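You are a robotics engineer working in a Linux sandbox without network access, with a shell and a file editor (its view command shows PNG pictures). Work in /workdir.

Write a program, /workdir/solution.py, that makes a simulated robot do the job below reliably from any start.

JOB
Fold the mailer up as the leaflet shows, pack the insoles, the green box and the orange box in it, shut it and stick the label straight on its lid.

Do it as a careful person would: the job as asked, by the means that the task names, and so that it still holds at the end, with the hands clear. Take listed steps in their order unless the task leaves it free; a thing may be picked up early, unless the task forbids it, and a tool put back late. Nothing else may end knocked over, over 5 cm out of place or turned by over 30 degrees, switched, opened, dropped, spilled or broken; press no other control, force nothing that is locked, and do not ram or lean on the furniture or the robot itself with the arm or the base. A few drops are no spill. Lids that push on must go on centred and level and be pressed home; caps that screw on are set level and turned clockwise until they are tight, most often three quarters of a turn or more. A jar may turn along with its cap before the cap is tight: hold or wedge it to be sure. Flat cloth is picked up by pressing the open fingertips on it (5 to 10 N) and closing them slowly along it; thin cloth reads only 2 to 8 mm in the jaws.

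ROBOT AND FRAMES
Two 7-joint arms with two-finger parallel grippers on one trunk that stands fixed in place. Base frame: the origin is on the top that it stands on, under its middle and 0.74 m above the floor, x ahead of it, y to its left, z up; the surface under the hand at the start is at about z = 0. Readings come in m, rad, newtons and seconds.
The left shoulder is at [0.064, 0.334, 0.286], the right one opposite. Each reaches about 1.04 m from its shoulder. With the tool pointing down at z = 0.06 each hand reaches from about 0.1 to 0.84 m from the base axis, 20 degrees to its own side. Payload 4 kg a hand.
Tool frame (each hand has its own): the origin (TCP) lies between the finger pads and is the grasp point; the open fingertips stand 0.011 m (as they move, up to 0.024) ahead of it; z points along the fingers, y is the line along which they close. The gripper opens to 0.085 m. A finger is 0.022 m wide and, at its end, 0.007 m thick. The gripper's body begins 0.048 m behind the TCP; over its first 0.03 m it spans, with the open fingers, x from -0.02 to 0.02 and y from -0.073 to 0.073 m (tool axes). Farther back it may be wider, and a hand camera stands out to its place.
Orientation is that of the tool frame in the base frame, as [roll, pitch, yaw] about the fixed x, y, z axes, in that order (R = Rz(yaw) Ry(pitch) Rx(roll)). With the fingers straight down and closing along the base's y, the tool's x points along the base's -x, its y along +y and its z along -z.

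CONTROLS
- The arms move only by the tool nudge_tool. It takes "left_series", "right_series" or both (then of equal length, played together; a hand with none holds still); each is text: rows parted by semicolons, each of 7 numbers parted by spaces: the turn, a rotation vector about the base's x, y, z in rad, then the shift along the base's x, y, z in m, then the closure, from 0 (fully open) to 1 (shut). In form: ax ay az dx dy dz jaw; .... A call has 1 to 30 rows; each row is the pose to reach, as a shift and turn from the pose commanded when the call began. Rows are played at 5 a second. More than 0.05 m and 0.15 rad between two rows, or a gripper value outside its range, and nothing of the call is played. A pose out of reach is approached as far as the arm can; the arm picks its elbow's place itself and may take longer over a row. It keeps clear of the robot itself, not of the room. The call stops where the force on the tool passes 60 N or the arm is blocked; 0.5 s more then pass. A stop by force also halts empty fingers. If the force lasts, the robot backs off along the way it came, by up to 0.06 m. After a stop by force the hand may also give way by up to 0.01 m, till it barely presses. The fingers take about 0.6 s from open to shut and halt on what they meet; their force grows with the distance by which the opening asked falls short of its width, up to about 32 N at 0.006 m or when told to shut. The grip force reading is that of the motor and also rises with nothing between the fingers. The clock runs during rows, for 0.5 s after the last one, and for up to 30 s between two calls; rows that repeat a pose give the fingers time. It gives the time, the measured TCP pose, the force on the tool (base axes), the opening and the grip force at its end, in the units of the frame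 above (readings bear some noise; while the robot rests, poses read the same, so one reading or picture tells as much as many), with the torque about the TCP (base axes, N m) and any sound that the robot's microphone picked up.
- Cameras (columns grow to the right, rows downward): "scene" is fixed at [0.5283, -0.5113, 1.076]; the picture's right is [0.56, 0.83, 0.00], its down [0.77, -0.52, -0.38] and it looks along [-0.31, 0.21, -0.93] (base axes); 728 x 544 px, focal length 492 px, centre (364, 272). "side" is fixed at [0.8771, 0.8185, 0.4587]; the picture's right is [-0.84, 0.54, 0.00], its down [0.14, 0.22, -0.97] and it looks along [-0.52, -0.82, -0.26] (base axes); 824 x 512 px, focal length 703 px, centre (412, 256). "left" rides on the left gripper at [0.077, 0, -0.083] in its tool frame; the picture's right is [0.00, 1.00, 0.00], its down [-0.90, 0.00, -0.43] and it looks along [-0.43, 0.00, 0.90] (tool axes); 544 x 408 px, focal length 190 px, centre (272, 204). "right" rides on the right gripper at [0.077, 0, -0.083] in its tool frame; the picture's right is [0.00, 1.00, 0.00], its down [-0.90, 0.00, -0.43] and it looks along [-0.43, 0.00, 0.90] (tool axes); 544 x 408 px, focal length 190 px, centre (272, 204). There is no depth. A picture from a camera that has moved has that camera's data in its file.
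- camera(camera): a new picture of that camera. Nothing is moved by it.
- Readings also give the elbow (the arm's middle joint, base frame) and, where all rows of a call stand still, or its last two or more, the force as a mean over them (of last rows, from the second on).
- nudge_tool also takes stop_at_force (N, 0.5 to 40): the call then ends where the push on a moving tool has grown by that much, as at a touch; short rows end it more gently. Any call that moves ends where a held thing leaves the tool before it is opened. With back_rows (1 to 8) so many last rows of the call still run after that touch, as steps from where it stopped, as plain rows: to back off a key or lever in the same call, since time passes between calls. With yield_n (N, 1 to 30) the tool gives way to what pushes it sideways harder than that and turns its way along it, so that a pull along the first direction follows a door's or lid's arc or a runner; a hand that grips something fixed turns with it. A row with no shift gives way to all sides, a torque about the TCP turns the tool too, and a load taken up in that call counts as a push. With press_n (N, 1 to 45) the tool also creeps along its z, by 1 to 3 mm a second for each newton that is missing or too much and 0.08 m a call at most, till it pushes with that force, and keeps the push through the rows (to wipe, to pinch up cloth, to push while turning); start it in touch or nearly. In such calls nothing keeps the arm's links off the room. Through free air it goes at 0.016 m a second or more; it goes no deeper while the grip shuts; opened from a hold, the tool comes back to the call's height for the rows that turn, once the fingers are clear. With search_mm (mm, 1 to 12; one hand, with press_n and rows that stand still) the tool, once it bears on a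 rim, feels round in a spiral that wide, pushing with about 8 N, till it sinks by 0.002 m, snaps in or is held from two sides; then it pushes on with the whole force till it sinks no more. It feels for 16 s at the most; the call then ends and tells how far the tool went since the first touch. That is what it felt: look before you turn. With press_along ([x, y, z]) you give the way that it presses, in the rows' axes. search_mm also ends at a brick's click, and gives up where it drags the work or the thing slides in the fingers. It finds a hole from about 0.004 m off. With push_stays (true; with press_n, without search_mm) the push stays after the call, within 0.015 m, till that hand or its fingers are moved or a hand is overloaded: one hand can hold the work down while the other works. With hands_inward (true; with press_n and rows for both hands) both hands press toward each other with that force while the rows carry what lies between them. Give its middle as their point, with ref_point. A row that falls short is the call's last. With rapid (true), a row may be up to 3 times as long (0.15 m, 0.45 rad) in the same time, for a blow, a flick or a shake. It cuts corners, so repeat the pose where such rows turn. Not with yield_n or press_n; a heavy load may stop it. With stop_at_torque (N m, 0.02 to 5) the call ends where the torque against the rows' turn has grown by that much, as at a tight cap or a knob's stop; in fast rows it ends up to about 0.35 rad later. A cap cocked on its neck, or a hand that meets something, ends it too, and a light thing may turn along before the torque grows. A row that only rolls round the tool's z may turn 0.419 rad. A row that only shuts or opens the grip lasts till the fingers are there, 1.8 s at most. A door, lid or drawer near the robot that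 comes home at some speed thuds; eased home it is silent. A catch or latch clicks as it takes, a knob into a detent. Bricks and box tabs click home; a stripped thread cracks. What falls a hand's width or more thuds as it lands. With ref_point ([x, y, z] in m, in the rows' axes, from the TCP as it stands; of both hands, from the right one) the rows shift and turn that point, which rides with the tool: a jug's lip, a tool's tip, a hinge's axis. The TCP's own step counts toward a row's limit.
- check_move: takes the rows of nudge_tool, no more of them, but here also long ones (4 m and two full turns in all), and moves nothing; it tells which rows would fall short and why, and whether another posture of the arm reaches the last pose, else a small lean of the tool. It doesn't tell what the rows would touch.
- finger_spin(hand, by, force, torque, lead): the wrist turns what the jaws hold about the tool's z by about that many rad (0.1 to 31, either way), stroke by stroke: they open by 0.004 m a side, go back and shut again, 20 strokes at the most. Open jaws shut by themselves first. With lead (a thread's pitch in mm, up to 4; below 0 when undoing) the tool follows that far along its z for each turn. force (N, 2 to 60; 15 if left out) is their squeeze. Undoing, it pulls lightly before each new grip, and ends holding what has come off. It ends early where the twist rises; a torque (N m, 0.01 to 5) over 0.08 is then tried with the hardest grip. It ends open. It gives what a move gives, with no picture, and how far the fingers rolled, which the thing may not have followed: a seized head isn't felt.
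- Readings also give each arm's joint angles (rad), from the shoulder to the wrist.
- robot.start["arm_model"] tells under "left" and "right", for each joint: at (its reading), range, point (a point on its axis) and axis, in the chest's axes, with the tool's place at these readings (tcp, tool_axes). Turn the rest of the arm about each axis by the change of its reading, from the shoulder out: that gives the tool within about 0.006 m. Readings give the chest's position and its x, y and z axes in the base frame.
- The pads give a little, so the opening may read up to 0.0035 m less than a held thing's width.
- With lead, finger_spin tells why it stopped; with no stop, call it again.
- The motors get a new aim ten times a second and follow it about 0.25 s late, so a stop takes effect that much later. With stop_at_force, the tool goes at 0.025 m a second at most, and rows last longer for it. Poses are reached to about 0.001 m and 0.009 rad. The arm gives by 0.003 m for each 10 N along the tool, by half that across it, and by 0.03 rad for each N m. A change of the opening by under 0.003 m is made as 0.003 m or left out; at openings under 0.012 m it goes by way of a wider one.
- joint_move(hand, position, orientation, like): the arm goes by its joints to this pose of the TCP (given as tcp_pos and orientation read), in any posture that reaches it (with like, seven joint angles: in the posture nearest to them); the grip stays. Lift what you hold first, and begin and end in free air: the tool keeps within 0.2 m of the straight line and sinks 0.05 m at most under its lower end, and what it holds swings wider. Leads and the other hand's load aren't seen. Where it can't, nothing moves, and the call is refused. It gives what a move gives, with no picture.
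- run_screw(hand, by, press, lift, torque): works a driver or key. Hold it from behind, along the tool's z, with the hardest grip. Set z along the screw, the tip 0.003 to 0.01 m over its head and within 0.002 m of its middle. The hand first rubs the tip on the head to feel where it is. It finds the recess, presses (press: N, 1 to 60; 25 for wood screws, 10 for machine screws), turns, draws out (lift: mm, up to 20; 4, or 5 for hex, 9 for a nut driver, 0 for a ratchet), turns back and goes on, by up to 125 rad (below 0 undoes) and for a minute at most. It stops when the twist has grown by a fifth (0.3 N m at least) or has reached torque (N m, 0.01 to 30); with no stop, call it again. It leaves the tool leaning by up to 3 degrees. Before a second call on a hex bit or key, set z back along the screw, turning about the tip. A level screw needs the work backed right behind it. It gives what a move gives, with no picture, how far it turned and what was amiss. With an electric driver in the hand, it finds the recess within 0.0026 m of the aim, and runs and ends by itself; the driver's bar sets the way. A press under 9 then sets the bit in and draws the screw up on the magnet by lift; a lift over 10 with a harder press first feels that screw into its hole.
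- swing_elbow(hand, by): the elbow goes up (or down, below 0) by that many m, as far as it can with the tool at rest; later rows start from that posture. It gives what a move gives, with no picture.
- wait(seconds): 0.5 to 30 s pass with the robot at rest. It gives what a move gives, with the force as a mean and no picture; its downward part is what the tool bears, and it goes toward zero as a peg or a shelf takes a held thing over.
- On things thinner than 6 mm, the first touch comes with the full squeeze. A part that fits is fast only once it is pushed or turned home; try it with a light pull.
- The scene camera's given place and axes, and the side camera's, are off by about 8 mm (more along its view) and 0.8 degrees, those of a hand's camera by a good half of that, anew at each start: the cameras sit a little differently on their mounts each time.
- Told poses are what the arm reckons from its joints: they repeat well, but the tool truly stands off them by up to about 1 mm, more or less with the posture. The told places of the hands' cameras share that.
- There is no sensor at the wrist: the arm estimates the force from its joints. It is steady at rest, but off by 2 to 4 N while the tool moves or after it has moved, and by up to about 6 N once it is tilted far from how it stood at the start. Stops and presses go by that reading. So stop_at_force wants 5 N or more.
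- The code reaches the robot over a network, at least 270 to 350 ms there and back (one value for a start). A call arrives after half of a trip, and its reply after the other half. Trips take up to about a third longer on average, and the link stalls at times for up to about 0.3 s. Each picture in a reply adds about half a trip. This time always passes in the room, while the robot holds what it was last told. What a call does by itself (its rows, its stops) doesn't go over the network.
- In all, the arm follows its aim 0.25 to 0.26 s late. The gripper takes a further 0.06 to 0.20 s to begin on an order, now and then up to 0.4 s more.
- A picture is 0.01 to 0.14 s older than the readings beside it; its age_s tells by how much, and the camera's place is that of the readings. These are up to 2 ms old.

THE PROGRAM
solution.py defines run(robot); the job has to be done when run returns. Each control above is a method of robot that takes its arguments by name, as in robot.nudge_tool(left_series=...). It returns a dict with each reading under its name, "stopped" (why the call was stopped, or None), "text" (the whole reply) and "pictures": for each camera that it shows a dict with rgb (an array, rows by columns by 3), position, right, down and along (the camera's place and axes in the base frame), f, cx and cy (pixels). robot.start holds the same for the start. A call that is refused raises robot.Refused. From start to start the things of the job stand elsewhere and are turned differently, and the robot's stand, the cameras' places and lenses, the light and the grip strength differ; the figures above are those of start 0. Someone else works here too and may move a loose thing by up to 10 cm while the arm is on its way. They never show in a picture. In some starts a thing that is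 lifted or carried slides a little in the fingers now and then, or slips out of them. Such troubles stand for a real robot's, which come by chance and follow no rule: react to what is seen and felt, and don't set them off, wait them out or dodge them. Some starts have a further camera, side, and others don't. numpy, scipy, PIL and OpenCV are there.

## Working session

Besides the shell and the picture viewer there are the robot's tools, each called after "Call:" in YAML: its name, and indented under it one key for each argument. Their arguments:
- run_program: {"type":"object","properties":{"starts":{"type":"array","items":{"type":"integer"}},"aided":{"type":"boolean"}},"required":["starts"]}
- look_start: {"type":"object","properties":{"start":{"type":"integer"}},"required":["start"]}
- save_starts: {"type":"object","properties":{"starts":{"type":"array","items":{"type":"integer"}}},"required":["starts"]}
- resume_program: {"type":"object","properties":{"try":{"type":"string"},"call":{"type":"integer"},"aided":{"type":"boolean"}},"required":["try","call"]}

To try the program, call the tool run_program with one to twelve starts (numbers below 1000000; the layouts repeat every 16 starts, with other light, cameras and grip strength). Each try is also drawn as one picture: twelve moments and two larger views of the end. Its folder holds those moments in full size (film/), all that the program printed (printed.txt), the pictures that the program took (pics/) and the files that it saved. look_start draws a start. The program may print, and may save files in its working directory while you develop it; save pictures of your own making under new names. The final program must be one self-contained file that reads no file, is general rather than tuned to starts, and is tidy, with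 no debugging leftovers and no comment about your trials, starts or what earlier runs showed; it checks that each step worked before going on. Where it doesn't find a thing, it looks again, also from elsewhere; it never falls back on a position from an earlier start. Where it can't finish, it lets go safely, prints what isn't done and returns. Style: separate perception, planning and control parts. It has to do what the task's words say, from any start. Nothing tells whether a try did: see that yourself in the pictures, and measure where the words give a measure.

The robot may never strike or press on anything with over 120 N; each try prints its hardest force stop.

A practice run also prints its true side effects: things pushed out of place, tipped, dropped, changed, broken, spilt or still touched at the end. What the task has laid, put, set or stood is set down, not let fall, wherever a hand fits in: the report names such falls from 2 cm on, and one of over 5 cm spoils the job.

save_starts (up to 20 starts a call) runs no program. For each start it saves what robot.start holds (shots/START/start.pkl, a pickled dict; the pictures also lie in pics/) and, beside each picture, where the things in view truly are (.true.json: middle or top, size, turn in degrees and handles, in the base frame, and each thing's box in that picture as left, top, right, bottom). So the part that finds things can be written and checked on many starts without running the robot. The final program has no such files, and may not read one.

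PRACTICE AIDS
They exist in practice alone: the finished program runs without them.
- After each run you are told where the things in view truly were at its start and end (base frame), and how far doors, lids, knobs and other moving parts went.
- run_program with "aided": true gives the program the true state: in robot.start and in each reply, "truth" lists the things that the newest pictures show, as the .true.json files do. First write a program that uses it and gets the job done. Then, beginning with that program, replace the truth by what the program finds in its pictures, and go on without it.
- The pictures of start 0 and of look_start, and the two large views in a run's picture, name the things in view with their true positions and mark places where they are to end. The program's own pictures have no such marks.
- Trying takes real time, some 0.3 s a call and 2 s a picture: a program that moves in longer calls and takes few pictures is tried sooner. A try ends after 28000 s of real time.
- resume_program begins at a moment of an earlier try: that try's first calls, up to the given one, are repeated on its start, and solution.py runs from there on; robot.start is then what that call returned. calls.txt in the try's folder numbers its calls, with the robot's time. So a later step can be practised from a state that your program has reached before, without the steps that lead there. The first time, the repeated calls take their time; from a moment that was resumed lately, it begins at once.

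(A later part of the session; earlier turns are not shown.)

Call:
run_program:
  starts: [450008,460008,470008,480001,490002,520004,530006,540007,550010,560011,570013,580014]

```text
start 450008: the program ran to its end; ended at 1003 s after 354 calls; force stops 0; side effects: none; picture: runs/096_start450008/film.png
truly, at the start (base frame, m): mailer middle [0.103, 0.165, 0.002], turned -75.0 degrees; insoles middle [0.259, 0.509, 0.017], turned -102.0 degrees; mailer inside top [0.107, 0.166, 0.003], turned -75.0 degrees; green box middle [0.18, 0.526, 0.017], turned -102.0 degrees; orange box middle [0.097, 0.544, 0.017], turned -102.0 degrees; label middle [0.152, -0.126, 0.075], turned -65.0 degrees; mailer leaflet middle [0.482, 0.157, 0.133], turned -100.0 degrees; mailer right lid wing middle [0.282, 0.105, 0.002], turned to 0.0 degrees (shut 90.0, open 0.0); work t-shirt middle [0.353, 0.832, 0.048], its own corners (two of the hem, then the upper outer ends) [[0.361, 0.738, 0.008], [0.334, 0.842, 0.006], [0.482, 0.751, 0.016], [0.293, 0.763, 0.005]], the middle of its top edge [0.385, 0.942, 0.008], 12% lying open; label feeder middle [0.197, -0.105, 0.038], turned -65.0 degrees; mailer right back ear middle [0.207, 0.078, 0.002], turned to 0.0 degrees (shut 90.0, open 0.0); mailer tuck flap middle [0.327, 0.225, 0.002], turned to -0.0 degrees (shut 90.0, open 0.0); mailer lid middle [0.255, 0.206, 0.002], turned to -0.0 degrees (shut 90.0, open 0.0); mailer right inner wall middle [0.153, -0.019, 0.002], turned to -0.0 degrees (shut 90.0, open 0.0); mailer right wall top middle [0.144, 0.013, 0.002], turned to -0.0 degrees (shut 90.0, open 0.0); laundry tub middle [0.375, 0.84, 0.043], turned 0.0 degrees
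truly, at the end (base frame, m): mailer middle [0.222, 0.154, 0.002], turned 68.0 degrees; insoles middle [0.22, 0.151, 0.011], turned -108.0 degrees; mailer inside top [0.218, 0.155, 0.003], turned 68.0 degrees; green box middle [0.22, 0.149, 0.027], turned 68.0 degrees; orange box middle [0.219, 0.151, 0.043], turned 68.0 degrees; label middle [0.223, 0.154, 0.062], turned 68.0 degrees; mailer right wall top middle [0.256, 0.237, 0.062], turned to 93.1 degrees (shut 90.0, open 0.0); mailer right outer wall middle [0.257, 0.24, 0.032], turned to 89.6 degrees (shut 90.0, open 0.0); mailer right lid wing middle [0.251, 0.23, 0.038], turned to 91.2 degrees (shut 90.0, open 0.0); mailer left front ear middle [0.214, 0.06, 0.031], turned to 89.4 degrees (shut 90.0, open 0.0); mailer left wall top middle [0.188, 0.07, 0.062], turned to 91.6 degrees (shut 90.0, open 0.0); mailer right inner wall middle [0.254, 0.234, 0.033], turned to 86.2 degrees (shut 90.0, open 0.0); mailer right back ear middle [0.231, 0.247, 0.03], turned to 89.9 degrees (shut 90.0, open 0.0); mailer left lid wing middle [0.19, 0.079, 0.038], turned to 91.8 degrees (shut 90.0, open 0.0); mailer left outer wall middle [0.187, 0.067, 0.032], turned to 89.6 degrees (shut 90.0, open 0.0); mailer left inner wall middle [0.189, 0.074, 0.033], turned to 87.7 degrees (shut 90.0, open 0.0)
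truly, parts that move: mailer right lid wing turns from 90 (shut) to 0 (open) degrees: 0 at the start, -23.6 to 160.5 on the way, 91.2 at the end; mailer right back ear turns from 90 (shut) to 0 (open) degrees: 0 at the start, -34.4 to 158.4 on the way, 89.9 at the end; mailer tuck flap turns from 90 (shut) to 0 (open) degrees: -0 at the start, -0 to 137.2 on the way, 88.1 at the end; mailer lid turns from 90 (shut) to 0 (open) degrees: -0 at the start, -49.7 to 91.5 on the way, 91.4 at the end; mailer right inner wall turns from 90 (shut) to 0 (open) degrees: -0 at the start, -0.1 to 109 on the way, 86.2 at the end; mailer right wall top turns from 90 (shut) to 0 (open) degrees: -0 at the start, -0.8 to 98.2 on the way, 93.1 at the end; mailer left lid wing turns from 90 (shut) to 0 (open) degrees: 0 at the start, 0 to 160.3 on the way, 91.8 at the end; mailer right outer wall turns from 90 (shut) to 0 (open) degrees: -0 at the start, -0.1 to 90.5 on the way, 89.6 at the end
All steps are done.

start 460008: the program ran to its end; ended at 1061 s after 382 calls; force stops 0; side effects: none; picture: runs/096_start460008/film.png
truly, at the start (base frame, m): mailer middle [0.103, 0.165, 0.002], turned -75.0 degrees; insoles middle [0.259, 0.51, 0.017], turned -102.0 degrees; mailer inside top [0.107, 0.166, 0.003], turned -75.0 degrees; green box middle [0.18, 0.527, 0.017], turned -102.0 degrees; orange box middle [0.097, 0.544, 0.017], turned -102.0 degrees; label middle [0.152, -0.126, 0.075], turned -65.0 degrees; mailer leaflet middle [0.481, 0.157, 0.133], turned -100.0 degrees; mailer right lid wing middle [0.282, 0.106, 0.002], turned to 0.0 degrees (shut 90.0, open 0.0); mailer right back ear middle [0.207, 0.078, 0.002], turned to 0.0 degrees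 (shut 90.0, open 0.0); label feeder middle [0.197, -0.105, 0.038], turned -65.0 degrees; mailer tuck flap middle [0.327, 0.226, 0.002], turned to -0.0 degrees (shut 90.0, open 0.0); mailer lid middle [0.255, 0.206, 0.002], turned to -0.0 degrees (shut 90.0, open 0.0); mailer right inner wall middle [0.153, -0.019, 0.002], turned to -0.0 degrees (shut 90.0, open 0.0); mailer right wall top middle [0.144, 0.013, 0.002], turned to -0.0 degrees (shut 90.0, open 0.0); mailer right outer wall middle [0.135, 0.045, 0.002], turned to -0.0 degrees (shut 90.0, open 0.0); mailer back wall middle [0.18, 0.186, 0.002], turned to -0.0 degrees (shut 90.0, open 0.0)
truly, at the end (base frame, m): mailer middle [0.223, 0.153, 0.002], turned 69.0 degrees; mailer inside top [0.219, 0.155, 0.003], turned 69.0 degrees; green box middle [0.221, 0.152, 0.027], turned 68.0 degrees; orange box middle [0.222, 0.154, 0.043], turned 68.0 degrees; label middle [0.225, 0.153, 0.062], turned 69.0 degrees; mailer right wall top middle [0.255, 0.237, 0.062], turned to 92.5 degrees (shut 90.0, open 0.0); mailer right outer wall middle [0.256, 0.24, 0.032], turned to 89.6 degrees (shut 90.0, open 0.0); mailer right lid wing middle [0.251, 0.23, 0.039], turned to 91.0 degrees (shut 90.0, open 0.0); mailer left front ear middle [0.216, 0.059, 0.031], turned to 89.4 degrees (shut 90.0, open 0.0); mailer right inner wall middle [0.254, 0.234, 0.033], turned to 86.8 degrees (shut 90.0, open 0.0); mailer left wall top middle [0.19, 0.069, 0.063], turned to 90.7 degrees (shut 90.0, open 0.0); mailer left lid wing middle [0.192, 0.078, 0.039], turned to 92.1 degrees (shut 90.0, open 0.0); mailer left outer wall middle [0.189, 0.066, 0.032], turned to 89.5 degrees (shut 90.0, open 0.0); mailer left inner wall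 middle [0.192, 0.073, 0.033], turned to 88.6 degrees (shut 90.0, open 0.0); mailer front wall middle [0.269, 0.135, 0.032], turned to 89.2 degrees (shut 90.0, open 0.0); mailer tuck flap middle [0.266, 0.136, 0.032], turned to 88.6 degrees (shut 90.0, open 0.0)
truly, parts that move: mailer right lid wing turns from 90 (shut) to 0 (open) degrees: 0 at the start, -22.2 to 158.9 on the way, 91 at the end; mailer right back ear turns from 90 (shut) to 0 (open) degrees: 0 at the start, -35.4 to 159.5 on the way, 90 at the end; mailer tuck flap turns from 90 (shut) to 0 (open) degrees: -0 at the start, -0 to 137.6 on the way, 88.6 at the end; mailer lid turns from 90 (shut) to 0 (open) degrees: -0 at the start, -48.7 to 91.5 on the way, 91 at the end; mailer right inner wall turns from 90 (shut) to 0 (open) degrees: -0 at the start, -0 to 112 on the way, 86.8 at the end; mailer right wall top turns from 90 (shut) to 0 (open) degrees: -0 at the start, -1.1 to 98.9 on the way, 92.5 at the end; mailer right outer wall turns from 90 (shut) to 0 (open) degrees: -0 at the start, -0.2 to 90.5 on the way, 89.6 at the end; mailer back wall turns from 90 (shut) to 0 (open) degrees: -0 at the start, -0 to 150.3 on the way, 91.2 at the end
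All steps are done.

start 470008: the program ran to its end; ended at 1199 s after 402 calls; force stops 0; side effects: none; picture: runs/096_start470008/film.png
truly, at the start (base frame, m): mailer middle [0.103, 0.165, 0.002], turned -75.0 degrees; insoles middle [0.259, 0.509, 0.017], turned -102.0 degrees; mailer inside top [0.107, 0.166, 0.003], turned -75.0 degrees; green box middle [0.18, 0.526, 0.017], turned -102.0 degrees; orange box middle [0.097, 0.544, 0.017], turned -102.0 degrees; label middle [0.152, -0.126, 0.075], turned -65.0 degrees; mailer leaflet middle [0.482, 0.157, 0.133], turned -100.0 degrees; mailer right lid wing middle [0.282, 0.105, 0.002], turned to 0.0 degrees (shut 90.0, open 0.0); label feeder middle [0.197, -0.105, 0.038], turned -65.0 degrees; mailer right back ear middle [0.207, 0.078, 0.002], turned to 0.0 degrees (shut 90.0, open 0.0); mailer tuck flap middle [0.327, 0.225, 0.002], turned to -0.0 degrees (shut 90.0, open 0.0); mailer lid middle [0.255, 0.206, 0.002], turned to -0.0 degrees (shut 90.0, open 0.0); work t-shirt middle [0.353, 0.832, 0.048], its own corners (two of the hem, then the upper outer ends) [[0.361, 0.738, 0.008], [0.334, 0.842, 0.006], [0.482, 0.751, 0.016], [0.293, 0.763, 0.005]], the middle of its top edge [0.385, 0.942, 0.008], 12% lying open; mailer right inner wall middle [0.153, -0.019, 0.002], turned to -0.0 degrees (shut 90.0, open 0.0); mailer right wall top middle [0.144, 0.013, 0.002], turned to -0.0 degrees (shut 90.0, open 0.0); mailer right outer wall middle [0.135, 0.045, 0.002], turned to -0.0 degrees (shut 90.0, open 0.0)
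truly, at the end (base frame, m): mailer middle [0.222, 0.151, 0.002], turned 69.0 degrees; insoles middle [0.223, 0.145, 0.011], turned -105.0 degrees; green box middle [0.223, 0.148, 0.027], turned 70.0 degrees; orange box middle [0.223, 0.149, 0.043], turned 69.0 degrees; label middle [0.225, 0.149, 0.062], turned 69.0 degrees; mailer right wall top middle [0.255, 0.235, 0.062], turned to 92.7 degrees (shut 90.0, open 0.0); mailer left front ear middle [0.216, 0.057, 0.031], turned to 89.4 degrees (shut 90.0, open 0.0); mailer left wall top middle [0.19, 0.067, 0.063], turned to 90.5 degrees (shut 90.0, open 0.0); mailer right outer wall middle [0.256, 0.238, 0.032], turned to 89.6 degrees (shut 90.0, open 0.0); mailer right lid wing middle [0.25, 0.227, 0.038], turned to 91.5 degrees (shut 90.0, open 0.0); mailer right inner wall middle [0.253, 0.231, 0.033], turned to 86.6 degrees (shut 90.0, open 0.0); mailer left lid wing middle [0.192, 0.076, 0.038], turned to 92.9 degrees (shut 90.0, open 0.0); mailer left outer wall middle [0.189, 0.064, 0.032], turned to 89.5 degrees (shut 90.0, open 0.0); mailer left inner wall middle [0.191, 0.07, 0.033], turned to 88.8 degrees (shut 90.0, open 0.0); mailer front wall middle [0.268, 0.133, 0.032], turned to 89.2 degrees (shut 90.0, open 0.0); mailer tuck flap middle [0.266, 0.134, 0.031], turned to 88.1 degrees (shut 90.0, open 0.0)
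truly, parts that move: mailer right lid wing turns from 90 (shut) to 0 (open) degrees: 0 at the start, -21.8 to 158.8 on the way, 91.5 at the end; mailer right back ear turns from 90 (shut) to 0 (open) degrees: 0 at the start, -35.1 to 162.6 on the way, 90 at the end; mailer tuck flap turns from 90 (shut) to 0 (open) degrees: -0 at the start, -0 to 136.7 on the way, 88.1 at the end; mailer lid turns from 90 (shut) to 0 (open) degrees: -0 at the start, -49.2 to 91.5 on the way, 91.5 at the end; mailer right inner wall turns from 90 (shut) to 0 (open) degrees: -0 at the start, -0 to 112.3 on the way, 86.6 at the end; mailer right wall top turns from 90 (shut) to 0 (open) degrees: -0 at the start, -1 to 98.8 on the way, 92.7 at the end; mailer right outer wall turns from 90 (shut) to 0 (open) degrees: -0 at the start, -0.1 to 90.6 on the way, 89.6 at the end; mailer left lid wing turns from 90 (shut) to 0 (open) degrees: 0 at the start, 0 to 162.2 on the way, 92.9 at the end
While trying to fold the front wall up: the card's edge did not come up
All steps are done.

start 480001: the program ran to its end; ended at 718 s after 302 calls; force stops 0; side effects: none; picture: runs/096_start480001/film.png
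truly, at the start (base frame, m): mailer middle [0.157, -0.172, 0.002], turned 106.0 degrees; insoles middle [0.182, -0.628, 0.017], turned -173.0 degrees; mailer inside top [0.153, -0.173, 0.003], turned 106.0 degrees; green box middle [0.173, -0.548, 0.017], turned -173.0 degrees; orange box middle [0.163, -0.463, 0.017], turned -173.0 degrees; label middle [0.107, 0.163, 0.075], turned 62.0 degrees; work t-shirt middle [-0.102, -0.782, 0.048], its own corners (two of the hem, then the upper outer ends) [[-0.111, -0.688, 0.008], [-0.083, -0.792, 0.006], [-0.231, -0.701, 0.016], [-0.043, -0.713, 0.005]], the middle of its top edge [-0.135, -0.892, 0.008], 12% lying open; laundry tub middle [-0.125, -0.79, 0.043], turned -180.0 degrees; goods board middle [0.173, -0.553, 0.005], turned -173.0 degrees; mailer front wall middle [0.233, -0.15, 0.002], turned to 0.0 degrees (shut 90.0, open 0.0); mailer right front ear middle [0.201, -0.043, 0.002], turned to -0.0 degrees (shut 90.0, open 0.0); mailer left front ear middle [0.263, -0.257, 0.002], turned to -0.0 degrees (shut 90.0, open 0.0)
truly, at the end (base frame, m): mailer middle [0.255, -0.146, 0.002], turned 99.0 degrees; insoles middle [0.255, -0.148, 0.011], turned -77.0 degrees; mailer inside top [0.251, -0.147, 0.003], turned 99.0 degrees; green box middle [0.255, -0.146, 0.027], turned -81.0 degrees; orange box middle [0.255, -0.148, 0.043], turned -82.0 degrees; label middle [0.255, -0.147, 0.062], turned 98.0 degrees; mailer left wall top middle [0.269, -0.236, 0.062], turned to 93.0 degrees (shut 90.0, open 0.0); mailer left outer wall middle [0.27, -0.239, 0.032], turned to 89.6 degrees (shut 90.0, open 0.0); mailer left lid wing middle [0.266, -0.228, 0.038], turned to 90.2 degrees (shut 90.0, open 0.0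); mailer right front ear middle [0.269, -0.053, 0.031], turned to 89.4 degrees (shut 90.0, open 0.0); mailer right wall top middle [0.242, -0.057, 0.062], turned to 91.5 degrees (shut 90.0, open 0.0); mailer left inner wall middle [0.269, -0.232, 0.033], turned to 86.3 degrees (shut 90.0, open 0.0); mailer left front ear middle [0.297, -0.231, 0.031], turned to 89.6 degrees (shut 90.0, open 0.0); mailer left back ear middle [0.242, -0.239, 0.03], turned to 90.0 degrees (shut 90.0, open 0.0); mailer right lid wing middle [0.241, -0.066, 0.038], turned to 90.7 degrees (shut 90.0, open 0.0); mailer right outer wall middle [0.241, -0.054, 0.032], turned to 89.5 degrees (shut 90.0, open 0.0)
truly, parts that move: mailer front wall turns from 90 (shut) to 0 (open) degrees: 0 at the start, 0 to 146.3 on the way, 89.2 at the end; mailer right front ear turns from 90 (shut) to 0 (open) degrees: -0 at the start, -27.7 to 166.3 on the way, 89.4 at the end; mailer left front ear turns from 90 (shut) to 0 (open) degrees: -0 at the start, -27.7 to 161.2 on the way, 89.6 at the end; mailer left inner wall turns from 90 (shut) to 0 (open) degrees: -0 at the start, -0 to 111 on the way, 86.3 at the end; mailer left wall top turns from 90 (shut) to 0 (open) degrees: -0 at the start, -1.1 to 98.6 on the way, 93 at the end; mailer left outer wall turns from 90 (shut) to 0 (open) degrees: -0 at the start, -0 to 90.5 on the way, 89.6 at the end; mailer left back ear turns from 90 (shut) to 0 (open) degrees: 0 at the start, -37.3 to 161.9 on the way, 90 at the end; mailer right outer wall turns from 90 (shut) to 0 (open) degrees: -0 at the start, -0 to 90.6 on the way, 89.5 at the end
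All steps are done.

start 490002: the program ran to its end; ended at 701 s after 289 calls; force stops 0; side effects: none; picture: runs/096_start490002/film.png
truly, at the start (base frame, m): mailer middle [0.194, -0.166, 0.002], turned 98.0 degrees; insoles middle [0.204, -0.698, 0.017], turned 180.0 degrees; mailer inside top [0.19, -0.167, 0.003], turned 98.0 degrees; green box middle [0.205, -0.618, 0.017], turned 180.0 degrees; orange box middle [0.205, -0.533, 0.017], turned 180.0 degrees; label middle [0.15, 0.129, 0.075], turned 86.0 degrees; goods board middle [0.205, -0.623, 0.005], turned 180.0 degrees; work t-shirt middle [-0.052, -0.832, 0.048], its own corners (two of the hem, then the upper outer ends) [[-0.061, -0.738, 0.008], [-0.033, -0.842, 0.006], [-0.181, -0.751, 0.016], [0.007, -0.763, 0.005]], the middle of its top edge [-0.085, -0.942, 0.008], 12% lying open; laundry tub middle [-0.075, -0.84, 0.043], turned -180.0 degrees; mailer front wall middle [0.273, -0.154, 0.002], turned to 0.0 degrees (shut 90.0, open 0.0); mailer right front ear middle [0.255, -0.045, 0.002], turned to -0.0 degrees (shut 90.0, open 0.0); mailer left front ear middle [0.288, -0.265, 0.002], turned to -0.0 degrees (shut 90.0, open 0.0)
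truly, at the end (base frame, m): mailer middle [0.253, -0.145, 0.002], turned 106.0 degrees; insoles middle [0.257, -0.151, 0.011], turned -66.0 degrees; mailer inside top [0.249, -0.146, 0.003], turned 106.0 degrees; green box middle [0.253, -0.147, 0.027], turned -74.0 degrees; orange box middle [0.253, -0.147, 0.043], turned -74.0 degrees; label middle [0.255, -0.143, 0.062], turned 106.0 degrees; mailer left wall top middle [0.278, -0.232, 0.062], turned to 91.3 degrees (shut 90.0, open 0.0); mailer left outer wall middle [0.279, -0.235, 0.032], turned to 89.6 degrees (shut 90.0, open 0.0); mailer right front ear middle [0.255, -0.051, 0.031], turned to 89.4 degrees (shut 90.0, open 0.0); mailer right wall top middle [0.228, -0.059, 0.062], turned to 91.4 degrees (shut 90.0, open 0.0); mailer left lid wing middle [0.274, -0.224, 0.038], turned to 90.2 degrees (shut 90.0, open 0.0); mailer left inner wall middle [0.277, -0.228, 0.033], turned to 88.0 degrees (shut 90.0, open 0.0); mailer left front ear middle [0.305, -0.224, 0.031], turned to 89.6 degrees (shut 90.0, open 0.0); mailer left back ear middle [0.252, -0.239, 0.03], turned to 89.8 degrees (shut 90.0, open 0.0); mailer right lid wing middle [0.229, -0.068, 0.038], turned to 92.4 degrees (shut 90.0, open 0.0); mailer right outer wall middle [0.227, -0.055, 0.032], turned to 89.5 degrees (shut 90.0, open 0.0)
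truly, parts that move: mailer front wall turns from 90 (shut) to 0 (open) degrees: 0 at the start, 0 to 145.8 on the way, 89.2 at the end; mailer right front ear turns from 90 (shut) to 0 (open) degrees: -0 at the start, -26.1 to 166.8 on the way, 89.4 at the end; mailer left front ear turns from 90 (shut) to 0 (open) degrees: -0 at the start, -26.1 to 164.2 on the way, 89.6 at the end; mailer left inner wall turns from 90 (shut) to 0 (open) degrees: -0 at the start, -0 to 118.2 on the way, 88 at the end; mailer left wall top turns from 90 (shut) to 0 (open) degrees: -0 at the start, -1.1 to 98.8 on the way, 91.3 at the end; mailer left outer wall turns from 90 (shut) to 0 (open) degrees: -0 at the start, -0.1 to 90.6 on the way, 89.6 at the end; mailer left back ear turns from 90 (shut) to 0 (open) degrees: 0 at the start, -36.1 to 161.4 on the way, 89.8 at the end; mailer right outer wall turns from 90 (shut) to 0 (open) degrees: -0 at the start, -0 to 90.5 on the way, 89.5 at the end
All steps are done.

start 520004: the program ran to its end; ended at 740 s after 292 calls; force stops 0; side effects: none; picture: runs/096_start520004/film.png
truly, at the start (base frame, m): mailer middle [0.222, -0.276, 0.002], turned 87.0 degrees; insoles middle [0.086, -0.572, 0.017], turned 68.0 degrees; mailer inside top [0.218, -0.276, 0.003], turned 87.0 degrees; green box middle [0.161, -0.602, 0.017], turned 68.0 degrees; orange box middle [0.24, -0.634, 0.017], turned 68.0 degrees; label middle [0.204, 0.139, 0.075], turned 88.0 degrees; goods board middle [0.157, -0.601, 0.005], turned 68.0 degrees; mailer right inner wall middle [0.231, -0.085, 0.002], turned to -0.0 degrees (shut 90.0, open 0.0); mailer right front ear middle [0.305, -0.168, 0.002], turned to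 -0.0 degrees (shut 90.0, open 0.0); work t-shirt middle [-0.052, -0.882, 0.048], its own corners (two of the hem, then the upper outer ends) [[-0.061, -0.788, 0.008], [-0.033, -0.892, 0.006], [-0.181, -0.801, 0.016], [0.007, -0.813, 0.005]], the middle of its top edge [-0.085, -0.992, 0.008], 12% lying open; mailer right wall top middle [0.229, -0.118, 0.002], turned to -0.0 degrees (shut 90.0, open 0.0); mailer right outer wall middle [0.228, -0.152, 0.002], turned to -0.0 degrees (shut 90.0, open 0.0); label feeder middle [0.154, 0.141, 0.038], turned 88.0 degrees; laundry tub middle [-0.075, -0.89, 0.043], turned -180.0 degrees; mailer left inner wall middle [0.214, -0.467, 0.002], turned to -0.0 degrees (shut 90.0, open 0.0); mailer right back ear middle [0.149, -0.161, 0.002], turned to 0.0 degrees (shut 90.0, open 0.0)
truly, at the end (base frame, m): mailer middle [0.254, -0.146, 0.002], turned 105.0 degrees; insoles middle [0.256, -0.149, 0.011], turned -69.0 degrees; mailer inside top [0.25, -0.147, 0.003], turned 105.0 degrees; green box middle [0.255, -0.147, 0.027], turned 106.0 degrees; orange box middle [0.254, -0.147, 0.043], turned 105.0 degrees; label middle [0.255, -0.147, 0.062], turned 107.0 degrees; mailer left wall top middle [0.278, -0.233, 0.062], turned to 91.5 degrees (shut 90.0, open 0.0); mailer left outer wall middle [0.278, -0.236, 0.032], turned to 89.6 degrees (shut 90.0, open 0.0); mailer left lid wing middle [0.274, -0.225, 0.038], turned to 90.4 degrees (shut 90.0, open 0.0); mailer left inner wall middle [0.277, -0.229, 0.033], turned to 87.8 degrees (shut 90.0, open 0.0); mailer right front ear middle [0.256, -0.052, 0.031], turned to 89.4 degrees (shut 90.0, open 0.0); mailer right wall top middle [0.229, -0.059, 0.062], turned to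 91.4 degrees (shut 90.0, open 0.0); mailer left front ear middle [0.305, -0.225, 0.031], turned to 89.7 degrees (shut 90.0, open 0.0); mailer left back ear middle [0.251, -0.24, 0.03], turned to 89.9 degrees (shut 90.0, open 0.0); mailer right lid wing middle [0.23, -0.068, 0.038], turned to 91.9 degrees (shut 90.0, open 0.0); mailer right outer wall middle [0.229, -0.056, 0.032], turned to 89.5 degrees (shut 90.0, open 0.0)
truly, parts that move: mailer right inner wall turns from 90 (shut) to 0 (open) degrees: -0 at the start, -0 to 118.1 on the way, 87.9 at the end; mailer right front ear turns from 90 (shut) to 0 (open) degrees: -0 at the start, -27.9 to 164.8 on the way, 89.4 at the end; mailer right wall top turns from 90 (shut) to 0 (open) degrees: -0 at the start, -0 to 98.8 on the way, 91.4 at the end; mailer right outer wall turns from 90 (shut) to 0 (open) degrees: -0 at the start, -0 to 90.5 on the way, 89.5 at the end; mailer left inner wall turns from 90 (shut) to 0 (open) degrees: -0 at the start, -0 to 119.6 on the way, 87.8 at the end; mailer right back ear turns from 90 (shut) to 0 (open) degrees: 0 at the start, -13.9 to 157.1 on the way, 89.4 at the end; mailer left front ear turns from 90 (shut) to 0 (open) degrees: -0 at the start, -27.9 to 161.8 on the way, 89.7 at the end; mailer left wall top turns from 90 (shut) to 0 (open) degrees: -0 at the start, -1 to 98.9 on the way, 91.5 at the end
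All steps are done.

start 530006: the program ran to its end; ended at 715 s after 300 calls; force stops 0; side effects: none; picture: runs/096_start530006/film.png
truly, at the start (base frame, m): mailer middle [0.216, -0.17, 0.002], turned 72.0 degrees; insoles middle [0.242, -0.61, 0.017], turned -180.0 degrees; mailer inside top [0.212, -0.169, 0.003], turned 72.0 degrees; green box middle [0.242, -0.53, 0.017], turned -180.0 degrees; orange box middle [0.242, -0.445, 0.017], turned -180.0 degrees; label middle [0.25, 0.181, 0.075], turned 103.0 degrees; goods board middle [0.242, -0.535, 0.005], turned -180.0 degrees; mailer right front ear middle [0.324, -0.087, 0.002], turned to -0.0 degrees (shut 90.0, open 0.0); mailer right inner wall middle [0.274, 0.012, 0.002], turned to -0.0 degrees (shut 90.0, open 0.0); mailer right wall top middle [0.264, -0.019, 0.002], turned to -0.0 degrees (shut 90.0, open 0.0); mailer right outer wall middle [0.254, -0.052, 0.002], turned to -0.0 degrees (shut 90.0, open 0.0); mailer front wall middle [0.292, -0.194, 0.002], turned to 0.0 degrees (shut 90.0, open 0.0)
truly, at the end (base frame, m): mailer middle [0.252, -0.148, 0.002], turned 106.0 degrees; insoles middle [0.254, -0.149, 0.011], turned -69.0 degrees; mailer inside top [0.248, -0.15, 0.003], turned 106.0 degrees; green box middle [0.252, -0.148, 0.027], turned -75.0 degrees; orange box middle [0.252, -0.147, 0.043], turned -74.0 degrees; label middle [0.254, -0.149, 0.062], turned 106.0 degrees; mailer left wall top middle [0.277, -0.235, 0.062], turned to 93.0 degrees (shut 90.0, open 0.0); mailer left outer wall middle [0.278, -0.238, 0.032], turned to 89.6 degrees (shut 90.0, open 0.0); mailer left lid wing middle [0.273, -0.228, 0.038], turned to 90.4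 degrees (shut 90.0, open 0.0); mailer left inner wall middle [0.276, -0.231, 0.033], turned to 86.3 degrees (shut 90.0, open 0.0); mailer right front ear middle [0.254, -0.054, 0.031], turned to 89.4 degrees (shut 90.0, open 0.0); mailer right wall top middle [0.227, -0.062, 0.062], turned to 91.9 degrees (shut 90.0, open 0.0); mailer left front ear middle [0.304, -0.227, 0.031], turned to 89.8 degrees (shut 90.0, open 0.0); mailer left back ear middle [0.251, -0.242, 0.03], turned to 90.0 degrees (shut 90.0, open 0.0); mailer right lid wing middle [0.228, -0.071, 0.038], turned to 91.4 degrees (shut 90.0, open 0.0); mailer right outer wall middle [0.226, -0.059, 0.032], turned to 89.6 degrees (shut 90.0, open 0.0)
truly, parts that move: mailer right front ear turns from 90 (shut) to 0 (open) degrees: -0 at the start, -26.8 to 164.9 on the way, 89.4 at the end; mailer right inner wall turns from 90 (shut) to 0 (open) degrees: -0 at the start, -0 to 112.2 on the way, 87.5 at the end; mailer right wall top turns from 90 (shut) to 0 (open) degrees: -0 at the start, -0 to 98.4 on the way, 91.9 at the end; mailer right outer wall turns from 90 (shut) to 0 (open) degrees: -0 at the start, -0 to 90.6 on the way, 89.6 at the end; mailer front wall turns from 90 (shut) to 0 (open) degrees: 0 at the start, 0 to 146 on the way, 89.2 at the end; mailer left front ear turns from 90 (shut) to 0 (open) degrees: -0 at the start, -26.8 to 162.9 on the way, 89.8 at the end; mailer left inner wall turns from 90 (shut) to 0 (open) degrees: -0 at the start, -0 to 111.4 on the way, 86.3 at the end; mailer left wall top turns from 90 (shut) to 0 (open) degrees: -0 at the start, -1.1 to 98.4 on the way, 93 at the end
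All steps are done.

start 540007: the program ran to its end; ended at 747 s after 303 calls; force stops 0; side effects: none; picture: runs/096_start540007/film.png
truly, at the start (base frame, m): mailer middle [0.197, -0.252, 0.002], turned 80.0 degrees; insoles middle [-0.003, -0.633, 0.017], turned 96.0 degrees; mailer inside top [0.193, -0.251, 0.003], turned 80.0 degrees; green box middle [0.077, -0.625, 0.017], turned 96.0 degrees; orange box middle [0.162, -0.617, 0.017], turned 96.0 degrees; label middle [0.187, 0.048, 0.075], turned 81.0 degrees; mailer right inner wall middle [0.23, -0.064, 0.002], turned to -0.0 degrees (shut 90.0, open 0.0); mailer right front ear middle [0.293, -0.156, 0.002], turned to -0.0 degrees (shut 90.0, open 0.0); mailer right wall top middle [0.224, -0.096, 0.002], turned to -0.0 degrees (shut 90.0, open 0.0); mailer right outer wall middle [0.218, -0.13, 0.002], turned to -0.0 degrees (shut 90.0, open 0.0); label feeder middle [0.137, 0.056, 0.038], turned 81.0 degrees; mailer right back ear middle [0.139, -0.129, 0.002], turned to 0.0 degrees (shut 90.0, open 0.0); mailer front wall middle [0.275, -0.265, 0.002], turned to 0.0 degrees (shut 90.0, open 0.0); mailer left front ear middle [0.254, -0.375, 0.002], turned to -0.0 degrees (shut 90.0, open 0.0); mailer left inner wall middle [0.164, -0.44, 0.002], turned to -0.0 degrees (shut 90.0, open 0.0); mailer left wall top middle [0.169, -0.407, 0.002], turned to -0.0 degrees (shut 90.0, open 0.0)
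truly, at the end (base frame, m): mailer middle [0.253, -0.147, 0.002], turned 105.0 degrees; insoles middle [0.254, -0.147, 0.011], turned -70.0 degrees; mailer inside top [0.249, -0.148, 0.003], turned 105.0 degrees; green box middle [0.254, -0.144, 0.027], turned -74.0 degrees; orange box middle [0.254, -0.145, 0.043], turned -74.0 degrees; label middle [0.254, -0.147, 0.062], turned 105.0 degrees; mailer left wall top middle [0.277, -0.234, 0.062], turned to 92.6 degrees (shut 90.0, open 0.0); mailer left outer wall middle [0.277, -0.237, 0.032], turned to 89.6 degrees (shut 90.0, open 0.0); mailer left lid wing middle [0.273, -0.226, 0.038], turned to 92.1 degrees (shut 90.0, open 0.0); mailer left inner wall middle [0.276, -0.23, 0.033], turned to 86.7 degrees (shut 90.0, open 0.0); mailer right front ear middle [0.256, -0.053, 0.031], turned to 89.4 degrees (shut 90.0, open 0.0); mailer left front ear middle [0.304, -0.227, 0.031], turned to 89.4 degrees (shut 90.0, open 0.0); mailer right wall top middle [0.229, -0.06, 0.063], turned to 90.2 degrees (shut 90.0, open 0.0); mailer left back ear middle [0.25, -0.241, 0.03], turned to 89.5 degrees (shut 90.0, open 0.0); mailer right lid wing middle [0.229, -0.069, 0.038], turned to 90.9 degrees (shut 90.0, open 0.0); mailer right outer wall middle [0.228, -0.057, 0.032], turned to 89.5 degrees (shut 90.0, open 0.0)
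truly, parts that move: mailer right inner wall turns from 90 (shut) to 0 (open) degrees: -0 at the start, -0 to 119 on the way, 89.1 at the end; mailer right front ear turns from 90 (shut) to 0 (open) degrees: -0 at the start, -26.7 to 163.2 on the way, 89.4 at the end; mailer right wall top turns from 90 (shut) to 0 (open) degrees: -0 at the start, -0 to 94.1 on the way, 90.2 at the end; mailer right outer wall turns from 90 (shut) to 0 (open) degrees: -0 at the start, -0 to 90.5 on the way, 89.5 at the end; mailer right back ear turns from 90 (shut) to 0 (open) degrees: 0 at the start, -13.8 to 155.3 on the way, 89.4 at the end; mailer front wall turns from 90 (shut) to 0 (open) degrees: 0 at the start, 0 to 146 on the way, 89.2 at the end; mailer left front ear turns from 90 (shut) to 0 (open) degrees: -0 at the start, -26.7 to 163.5 on the way, 89.4 at the end; mailer left inner wall turns from 90 (shut) to 0 (open) degrees: -0 at the start, -0 to 116 on the way, 86.7 at the end
All steps are done.

start 550010: the program ran to its end; ended at 716 s after 292 calls; force stops 0; side effects: none; picture: runs/096_start550010/film.png
truly, at the start (base frame, m): mailer middle [0.211, -0.173, 0.002], turned 65.0 degrees; insoles middle [0.039, -0.554, 0.017], turned 93.0 degrees; mailer inside top [0.207, -0.171, 0.003], turned 65.0 degrees; green box middle [0.119, -0.55, 0.017], turned 93.0 degrees; orange box middle [0.204, -0.546, 0.017], turned 93.0 degrees; label middle [0.179, 0.145, 0.075], turned 99.0 degrees; work t-shirt middle [-0.052, -0.832, 0.048], its own corners (two of the hem, then the upper outer ends) [[-0.061, -0.738, 0.008], [-0.033, -0.842, 0.006], [-0.181, -0.751, 0.016], [0.007, -0.763, 0.005]], the middle of its top edge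 [-0.085, -0.942, 0.008], 12% lying open; goods board middle [0.114, -0.551, 0.005], turned 93.0 degrees; laundry tub middle [-0.075, -0.84, 0.043], turned -180.0 degrees; mailer right front ear middle [0.328, -0.104, 0.002], turned to -0.0 degrees (shut 90.0, open 0.0); mailer right inner wall middle [0.291, 0.001, 0.002], turned to -0.0 degrees (shut 90.0, open 0.0); mailer right wall top middle [0.277, -0.029, 0.002], turned to -0.0 degrees (shut 90.0, open 0.0); mailer right outer wall middle [0.263, -0.06, 0.002], turned to -0.0 degrees (shut 90.0, open 0.0); mailer front wall middle [0.283, -0.206, 0.002], turned to 0.0 degrees (shut 90.0, open 0.0)
truly, at the end (base frame, m): mailer middle [0.251, -0.148, 0.002], turned 107.0 degrees; insoles middle [0.254, -0.15, 0.011], turned -67.0 degrees; mailer inside top [0.247, -0.149, 0.003], turned 107.0 degrees; green box middle [0.253, -0.146, 0.027], turned -74.0 degrees; orange box middle [0.251, -0.145, 0.043], turned -73.0 degrees; label middle [0.252, -0.149, 0.062], turned 106.0 degrees; mailer left wall top middle [0.277, -0.234, 0.062], turned to 92.5 degrees (shut 90.0, open 0.0); mailer left outer wall middle [0.278, -0.238, 0.032], turned to 89.6 degrees (shut 90.0, open 0.0); mailer left lid wing middle [0.273, -0.227, 0.038], turned to 90.3 degrees (shut 90.0, open 0.0); mailer right front ear middle [0.252, -0.054, 0.031], turned to 89.4 degrees (shut 90.0, open 0.0); mailer left inner wall middle [0.276, -0.231, 0.033], turned to 86.8 degrees (shut 90.0, open 0.0); mailer right wall top middle [0.225, -0.062, 0.063], turned to 91.0 degrees (shut 90.0, open 0.0); mailer left front ear middle [0.304, -0.226, 0.031], turned to 89.8 degrees (shut 90.0, open 0.0); mailer left back ear middle [0.251, -0.242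, 0.03], turned to 90.0 degrees (shut 90.0, open 0.0); mailer right lid wing middle [0.226, -0.07, 0.038], turned to 90.4 degrees (shut 90.0, open 0.0); mailer right outer wall middle [0.224, -0.058, 0.032], turned to 89.5 degrees (shut 90.0, open 0.0)
truly, parts that move: mailer right front ear turns from 90 (shut) to 0 (open) degrees: -0 at the start, -26.4 to 164 on the way, 89.4 at the end; mailer right inner wall turns from 90 (shut) to 0 (open) degrees: -0 at the start, -0 to 112.4 on the way, 88.3 at the end; mailer right wall top turns from 90 (shut) to 0 (open) degrees: -0 at the start, -0 to 98.4 on the way, 91 at the end; mailer right outer wall turns from 90 (shut) to 0 (open) degrees: -0 at the start, -0 to 90.5 on the way, 89.5 at the end; mailer front wall turns from 90 (shut) to 0 (open) degrees: 0 at the start, 0 to 145.9 on the way, 89.2 at the end; mailer left front ear turns from 90 (shut) to 0 (open) degrees: -0 at the start, -26.4 to 163.4 on the way, 89.8 at the end; mailer left inner wall turns from 90 (shut) to 0 (open) degrees: -0 at the start, -0 to 111.7 on the way, 86.8 at the end; mailer left wall top turns from 90 (shut) to 0 (open) degrees: -0 at the start, -1.1 to 98.8 on the way, 92.5 at the end
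All steps are done.

start 560011: the program ran to its end; ended at 740 s after 290 calls; force stops 0; side effects: none; picture: runs/096_start560011/film.png
truly, at the start (base frame, m): mailer middle [0.221, -0.19, 0.002], turned 127.0 degrees; insoles middle [0.053, -0.553, 0.017], turned 78.0 degrees; mailer inside top [0.218, -0.193, 0.003], turned 127.0 degrees; green box middle [0.132, -0.57, 0.017], turned 78.0 degrees; orange box middle [0.215, -0.588, 0.017], turned 78.0 degrees; label middle [0.228, 0.147, 0.075], turned 83.0 degrees; work t-shirt middle [-0.052, -0.832, 0.048], its own corners (two of the hem, then the upper outer ends) [[-0.061, -0.738, 0.008], [-0.033, -0.842, 0.006], [-0.181, -0.751, 0.016], [0.007, -0.763, 0.005]], the middle of its top edge [-0.085, -0.942, 0.008], 12% lying open; mailer front wall middle [0.285, -0.143, 0.002], turned to 0.0 degrees (shut 90.0, open 0.0); laundry tub middle [-0.075, -0.84, 0.043], turned -180.0 degrees; mailer right front ear middle [0.217, -0.055, 0.002], turned to -0.0 degrees (shut 90.0, open 0.0); mailer left front ear middle [0.35, -0.233, 0.002], turned to -0.0 degrees (shut 90.0, open 0.0); mailer right outer wall middle [0.147, -0.091, 0.002], turned to -0.0 degrees (shut 90.0, open 0.0); label feeder middle [0.179, 0.153, 0.038], turned 83.0 degrees; mailer right wall top middle [0.127, -0.063, 0.002], turned to -0.0 degrees (shut 90.0, open 0.0); goods board middle [0.127, -0.569, 0.005], turned 78.0 degrees; mailer left outer wall middle [0.295, -0.29, 0.002], turned to -0.0 degrees (shut 90.0, open 0.0)
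truly, at the end (base frame, m): mailer middle [0.252, -0.146, 0.002], turned 107.0 degrees; insoles middle [0.254, -0.147, 0.011], turned -69.0 degrees; mailer inside top [0.248, -0.148, 0.003], turned 107.0 degrees; green box middle [0.252, -0.146, 0.027], turned -73.0 degrees; orange box middle [0.252, -0.147, 0.043], turned 106.0 degrees; label middle [0.255, -0.144, 0.062], turned 104.0 degrees; mailer left wall top middle [0.278, -0.233, 0.062], turned to 93.1 degrees (shut 90.0, open 0.0); mailer left outer wall middle [0.279, -0.236, 0.032], turned to 89.6 degrees (shut 90.0, open 0.0); mailer left lid wing middle [0.274, -0.225, 0.038], turned to 90.4 degrees (shut 90.0, open 0.0); mailer right front ear middle [0.253, -0.052, 0.031], turned to 89.4 degrees (shut 90.0, open 0.0); mailer right wall top middle [0.227, -0.06, 0.062], turned to 91.6 degrees (shut 90.0, open 0.0); mailer left inner wall middle [0.277, -0.229, 0.033], turned to 86.2 degrees (shut 90.0, open 0.0); mailer left front ear middle [0.305, -0.225, 0.031], turned to 89.7 degrees (shut 90.0, open 0.0); mailer left back ear middle [0.252, -0.24, 0.03], turned to 90.0 degrees (shut 90.0, open 0.0); mailer right lid wing middle [0.228, -0.069, 0.038], turned to 91.6 degrees (shut 90.0, open 0.0); mailer right outer wall middle [0.226, -0.057, 0.032], turned to 89.5 degrees (shut 90.0, open 0.0)
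truly, parts that move: mailer front wall turns from 90 (shut) to 0 (open) degrees: 0 at the start, 0 to 144.9 on the way, 89.2 at the end; mailer right front ear turns from 90 (shut) to 0 (open) degrees: -0 at the start, -23.6 to 164.9 on the way, 89.4 at the end; mailer left front ear turns from 90 (shut) to 0 (open) degrees: -0 at the start, -23.6 to 164.5 on the way, 89.7 at the end; mailer right outer wall turns from 90 (shut) to 0 (open) degrees: -0 at the start, -0 to 90.5 on the way, 89.5 at the end; mailer right wall top turns from 90 (shut) to 0 (open) degrees: -0 at the start, -0 to 98.7 on the way, 91.6 at the end; mailer left outer wall turns from 90 (shut) to 0 (open) degrees: -0 at the start, -0 to 90.5 on the way, 89.6 at the end; mailer left inner wall turns from 90 (shut) to 0 (open) degrees: -0 at the start, -0 to 113 on the way, 86.2 at the end; mailer left wall top turns from 90 (shut) to 0 (open) degrees: -0 at the start, -0.9 to 98.2 on the way, 93.1 at the end
All steps are done.

start 570013: the program ran to its end; ended at 713 s after 297 calls; force stops 0; side effects: none; picture: runs/096_start570013/film.png
truly, at the start (base frame, m): mailer middle [0.214, -0.193, 0.002], turned 73.0 degrees; insoles middle [0.198, -0.72, 0.017], turned 178.0 degrees; mailer inside top [0.21, -0.192, 0.003], turned 73.0 degrees; green box middle [0.201, -0.64, 0.017], turned 178.0 degrees; orange box middle [0.204, -0.555, 0.017], turned 178.0 degrees; label middle [0.189, 0.149, 0.075], turned 75.0 degrees; work t-shirt middle [-0.052, -0.832, 0.048], its own corners (two of the hem, then the upper outer ends) [[-0.061, -0.738, 0.008], [-0.033, -0.842, 0.006], [-0.181, -0.751, 0.016], [0.007, -0.763, 0.005]], the middle of its top edge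 [-0.085, -0.942, 0.008], 12% lying open; goods board middle [0.201, -0.645, 0.005], turned 178.0 degrees; mailer right front ear middle [0.321, -0.109, 0.002], turned to -0.0 degrees (shut 90.0, open 0.0); laundry tub middle [-0.075, -0.84, 0.043], turned -180.0 degrees; mailer front wall middle [0.29, -0.216, 0.002], turned to 0.0 degrees (shut 90.0, open 0.0); mailer right inner wall middle [0.269, -0.01, 0.002], turned to -0.0 degrees (shut 90.0, open 0.0); mailer right wall top middle [0.259, -0.042, 0.002], turned to -0.0 degrees (shut 90.0, open 0.0); mailer right outer wall middle [0.25, -0.074, 0.002], turned to -0.0 degrees (shut 90.0, open 0.0); mailer left inner wall middle [0.159, -0.375, 0.002], turned to -0.0 degrees (shut 90.0, open 0.0)
truly, at the end (base frame, m): mailer middle [0.251, -0.147, 0.002], turned 107.0 degrees; insoles middle [0.252, -0.149, 0.011], turned -68.0 degrees; mailer inside top [0.247, -0.149, 0.003], turned 107.0 degrees; green box middle [0.25, -0.145, 0.027], turned -75.0 degrees; orange box middle [0.25, -0.147, 0.043], turned -74.0 degrees; label middle [0.251, -0.148, 0.062], turned 106.0 degrees; mailer left wall top middle [0.277, -0.234, 0.062], turned to 92.6 degrees (shut 90.0, open 0.0); mailer left outer wall middle [0.278, -0.237, 0.032], turned to 89.6 degrees (shut 90.0, open 0.0); mailer left lid wing middle [0.273, -0.226, 0.038], turned to 91.2 degrees (shut 90.0, open 0.0); mailer left inner wall middle [0.276, -0.23, 0.033], turned to 86.7 degrees (shut 90.0, open 0.0); mailer right front ear middle [0.252, -0.053, 0.031], turned to 89.4 degrees (shut 90.0, open 0.0); mailer right wall top middle [0.225, -0.061, 0.062], turned to 91.4 degrees (shut 90.0, open 0.0); mailer left front ear middle [0.304, -0.225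, 0.031], turned to 89.7 degrees (shut 90.0, open 0.0); mailer left back ear middle [0.251, -0.241, 0.03], turned to 90.0 degrees (shut 90.0, open 0.0); mailer right lid wing middle [0.226, -0.07, 0.038], turned to 90.5 degrees (shut 90.0, open 0.0); mailer right outer wall middle [0.224, -0.058, 0.032], turned to 89.5 degrees (shut 90.0, open 0.0)
truly, parts that move: mailer right front ear turns from 90 (shut) to 0 (open) degrees: -0 at the start, -27.6 to 161.2 on the way, 89.4 at the end; mailer front wall turns from 90 (shut) to 0 (open) degrees: 0 at the start, 0 to 146.3 on the way, 89.2 at the end; mailer right inner wall turns from 90 (shut) to 0 (open) degrees: -0 at the start, -0 to 112.4 on the way, 87.9 at the end; mailer right wall top turns from 90 (shut) to 0 (open) degrees: -0 at the start, -0 to 99 on the way, 91.4 at the end; mailer right outer wall turns from 90 (shut) to 0 (open) degrees: -0 at the start, -0 to 90.5 on the way, 89.5 at the end; mailer left inner wall turns from 90 (shut) to 0 (open) degrees: -0 at the start, -0 to 112.5 on the way, 86.7 at the end; mailer left front ear turns from 90 (shut) to 0 (open) degrees: -0 at the start, -27.6 to 162.5 on the way, 89.7 at the end; mailer left wall top turns from 90 (shut) to 0 (open) degrees: -0 at the start, -1 to 98.9 on the way, 92.6 at the end
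All steps are done.

start 580014: the program ran to its end; ended at 741 s after 293 calls; force stops 0; side effects: none; picture: runs/096_start580014/film.png
truly, at the start (base frame, m): mailer middle [0.222, -0.173, 0.002], turned 75.0 degrees; insoles middle [0.076, -0.592, 0.017], turned 94.0 degrees; mailer inside top [0.218, -0.172, 0.003], turned 75.0 degrees; green box middle [0.156, -0.586, 0.017], turned 94.0 degrees; orange box middle [0.241, -0.58, 0.017], turned 94.0 degrees; label middle [0.179, 0.109, 0.075], turned 105.0 degrees; mailer right front ear middle [0.327, -0.086, 0.002], turned to -0.0 degrees (shut 90.0, open 0.0); mailer right inner wall middle [0.272, 0.011, 0.002], turned to -0.0 degrees (shut 90.0, open 0.0); mailer right wall top middle [0.263, -0.021, 0.002], turned to -0.0 degrees (shut 90.0, open 0.0); work t-shirt middle [-0.052, -0.832, 0.048], its own corners (two of the hem, then the upper outer ends) [[-0.061, -0.738, 0.008], [-0.033, -0.842, 0.006], [-0.181, -0.751, 0.016], [0.007, -0.763, 0.005]], the middle of its top edge [-0.085, -0.942, 0.008], 12% lying open; mailer right outer wall middle [0.255, -0.054, 0.002], turned to -0.0 degrees (shut 90.0, open 0.0); mailer front wall middle [0.299, -0.194, 0.002], turned to 0.0 degrees (shut 90.0, open 0.0); laundry tub middle [-0.075, -0.84, 0.043], turned -180.0 degrees; mailer right back ear middle [0.176, -0.046, 0.002], turned to 0.0 degrees (shut 90.0, open 0.0); label feeder middle [0.131, 0.096, 0.038], turned 105.0 degrees; mailer back wall middle [0.145, -0.153, 0.002], turned to -0.0 degrees (shut 90.0, open 0.0)
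truly, at the end (base frame, m): mailer middle [0.251, -0.146, 0.002], turned 106.0 degrees; insoles middle [0.253, -0.146, 0.011], turned -69.0 degrees; mailer inside top [0.247, -0.147, 0.003], turned 106.0 degrees; green box middle [0.252, -0.144, 0.027], turned -74.0 degrees; orange box middle [0.252, -0.145, 0.043], turned -74.0 degrees; label middle [0.251, -0.143, 0.062], turned 104.0 degrees; mailer left wall top middle [0.275, -0.233, 0.062], turned to 92.4 degrees (shut 90.0, open 0.0); mailer left outer wall middle [0.276, -0.236, 0.032], turned to 89.6 degrees (shut 90.0, open 0.0); mailer right front ear middle [0.253, -0.051, 0.031], turned to 89.4 degrees (shut 90.0, open 0.0); mailer right wall top middle [0.226, -0.059, 0.063], turned to 88.3 degrees (shut 90.0, open 0.0); mailer left lid wing middle [0.272, -0.225, 0.038], turned to 90.8 degrees (shut 90.0, open 0.0); mailer left inner wall middle [0.274, -0.229, 0.033], turned to 86.9 degrees (shut 90.0, open 0.0); mailer left front ear middle [0.302, -0.225, 0.031], turned to 89.4 degrees (shut 90.0, open 0.0); mailer left back ear middle [0.249, -0.24, 0.03], turned to 89.4 degrees (shut 90.0, open 0.0); mailer right lid wing middle [0.227, -0.068, 0.038], turned to 91.9 degrees (shut 90.0, open 0.0); mailer right outer wall middle [0.225, -0.056, 0.032], turned to 89.5 degrees (shut 90.0, open 0.0)
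truly, parts that move: mailer right front ear turns from 90 (shut) to 0 (open) degrees: -0 at the start, -24.6 to 165.8 on the way, 89.4 at the end; mailer right inner wall turns from 90 (shut) to 0 (open) degrees: -0 at the start, -0 to 119.8 on the way, 91 at the end; mailer right wall top turns from 90 (shut) to 0 (open) degrees: -0 at the start, -0 to 94 on the way, 88.3 at the end; mailer right outer wall turns from 90 (shut) to 0 (open) degrees: -0 at the start, -0 to 90.6 on the way, 89.5 at the end; mailer front wall turns from 90 (shut) to 0 (open) degrees: 0 at the start, 0 to 145.3 on the way, 89.2 at the end; mailer right back ear turns from 90 (shut) to 0 (open) degrees: 0 at the start, -15.3 to 151.7 on the way, 89.4 at the end; mailer back wall turns from 90 (shut) to 0 (open) degrees: -0 at the start, -0 to 150.3 on the way, 91.2 at the end; mailer left front ear turns from 90 (shut) to 0 (open) degrees: -0 at the start, -24.6 to 166.4 on the way, 89.4 at the end
All steps are done.
```

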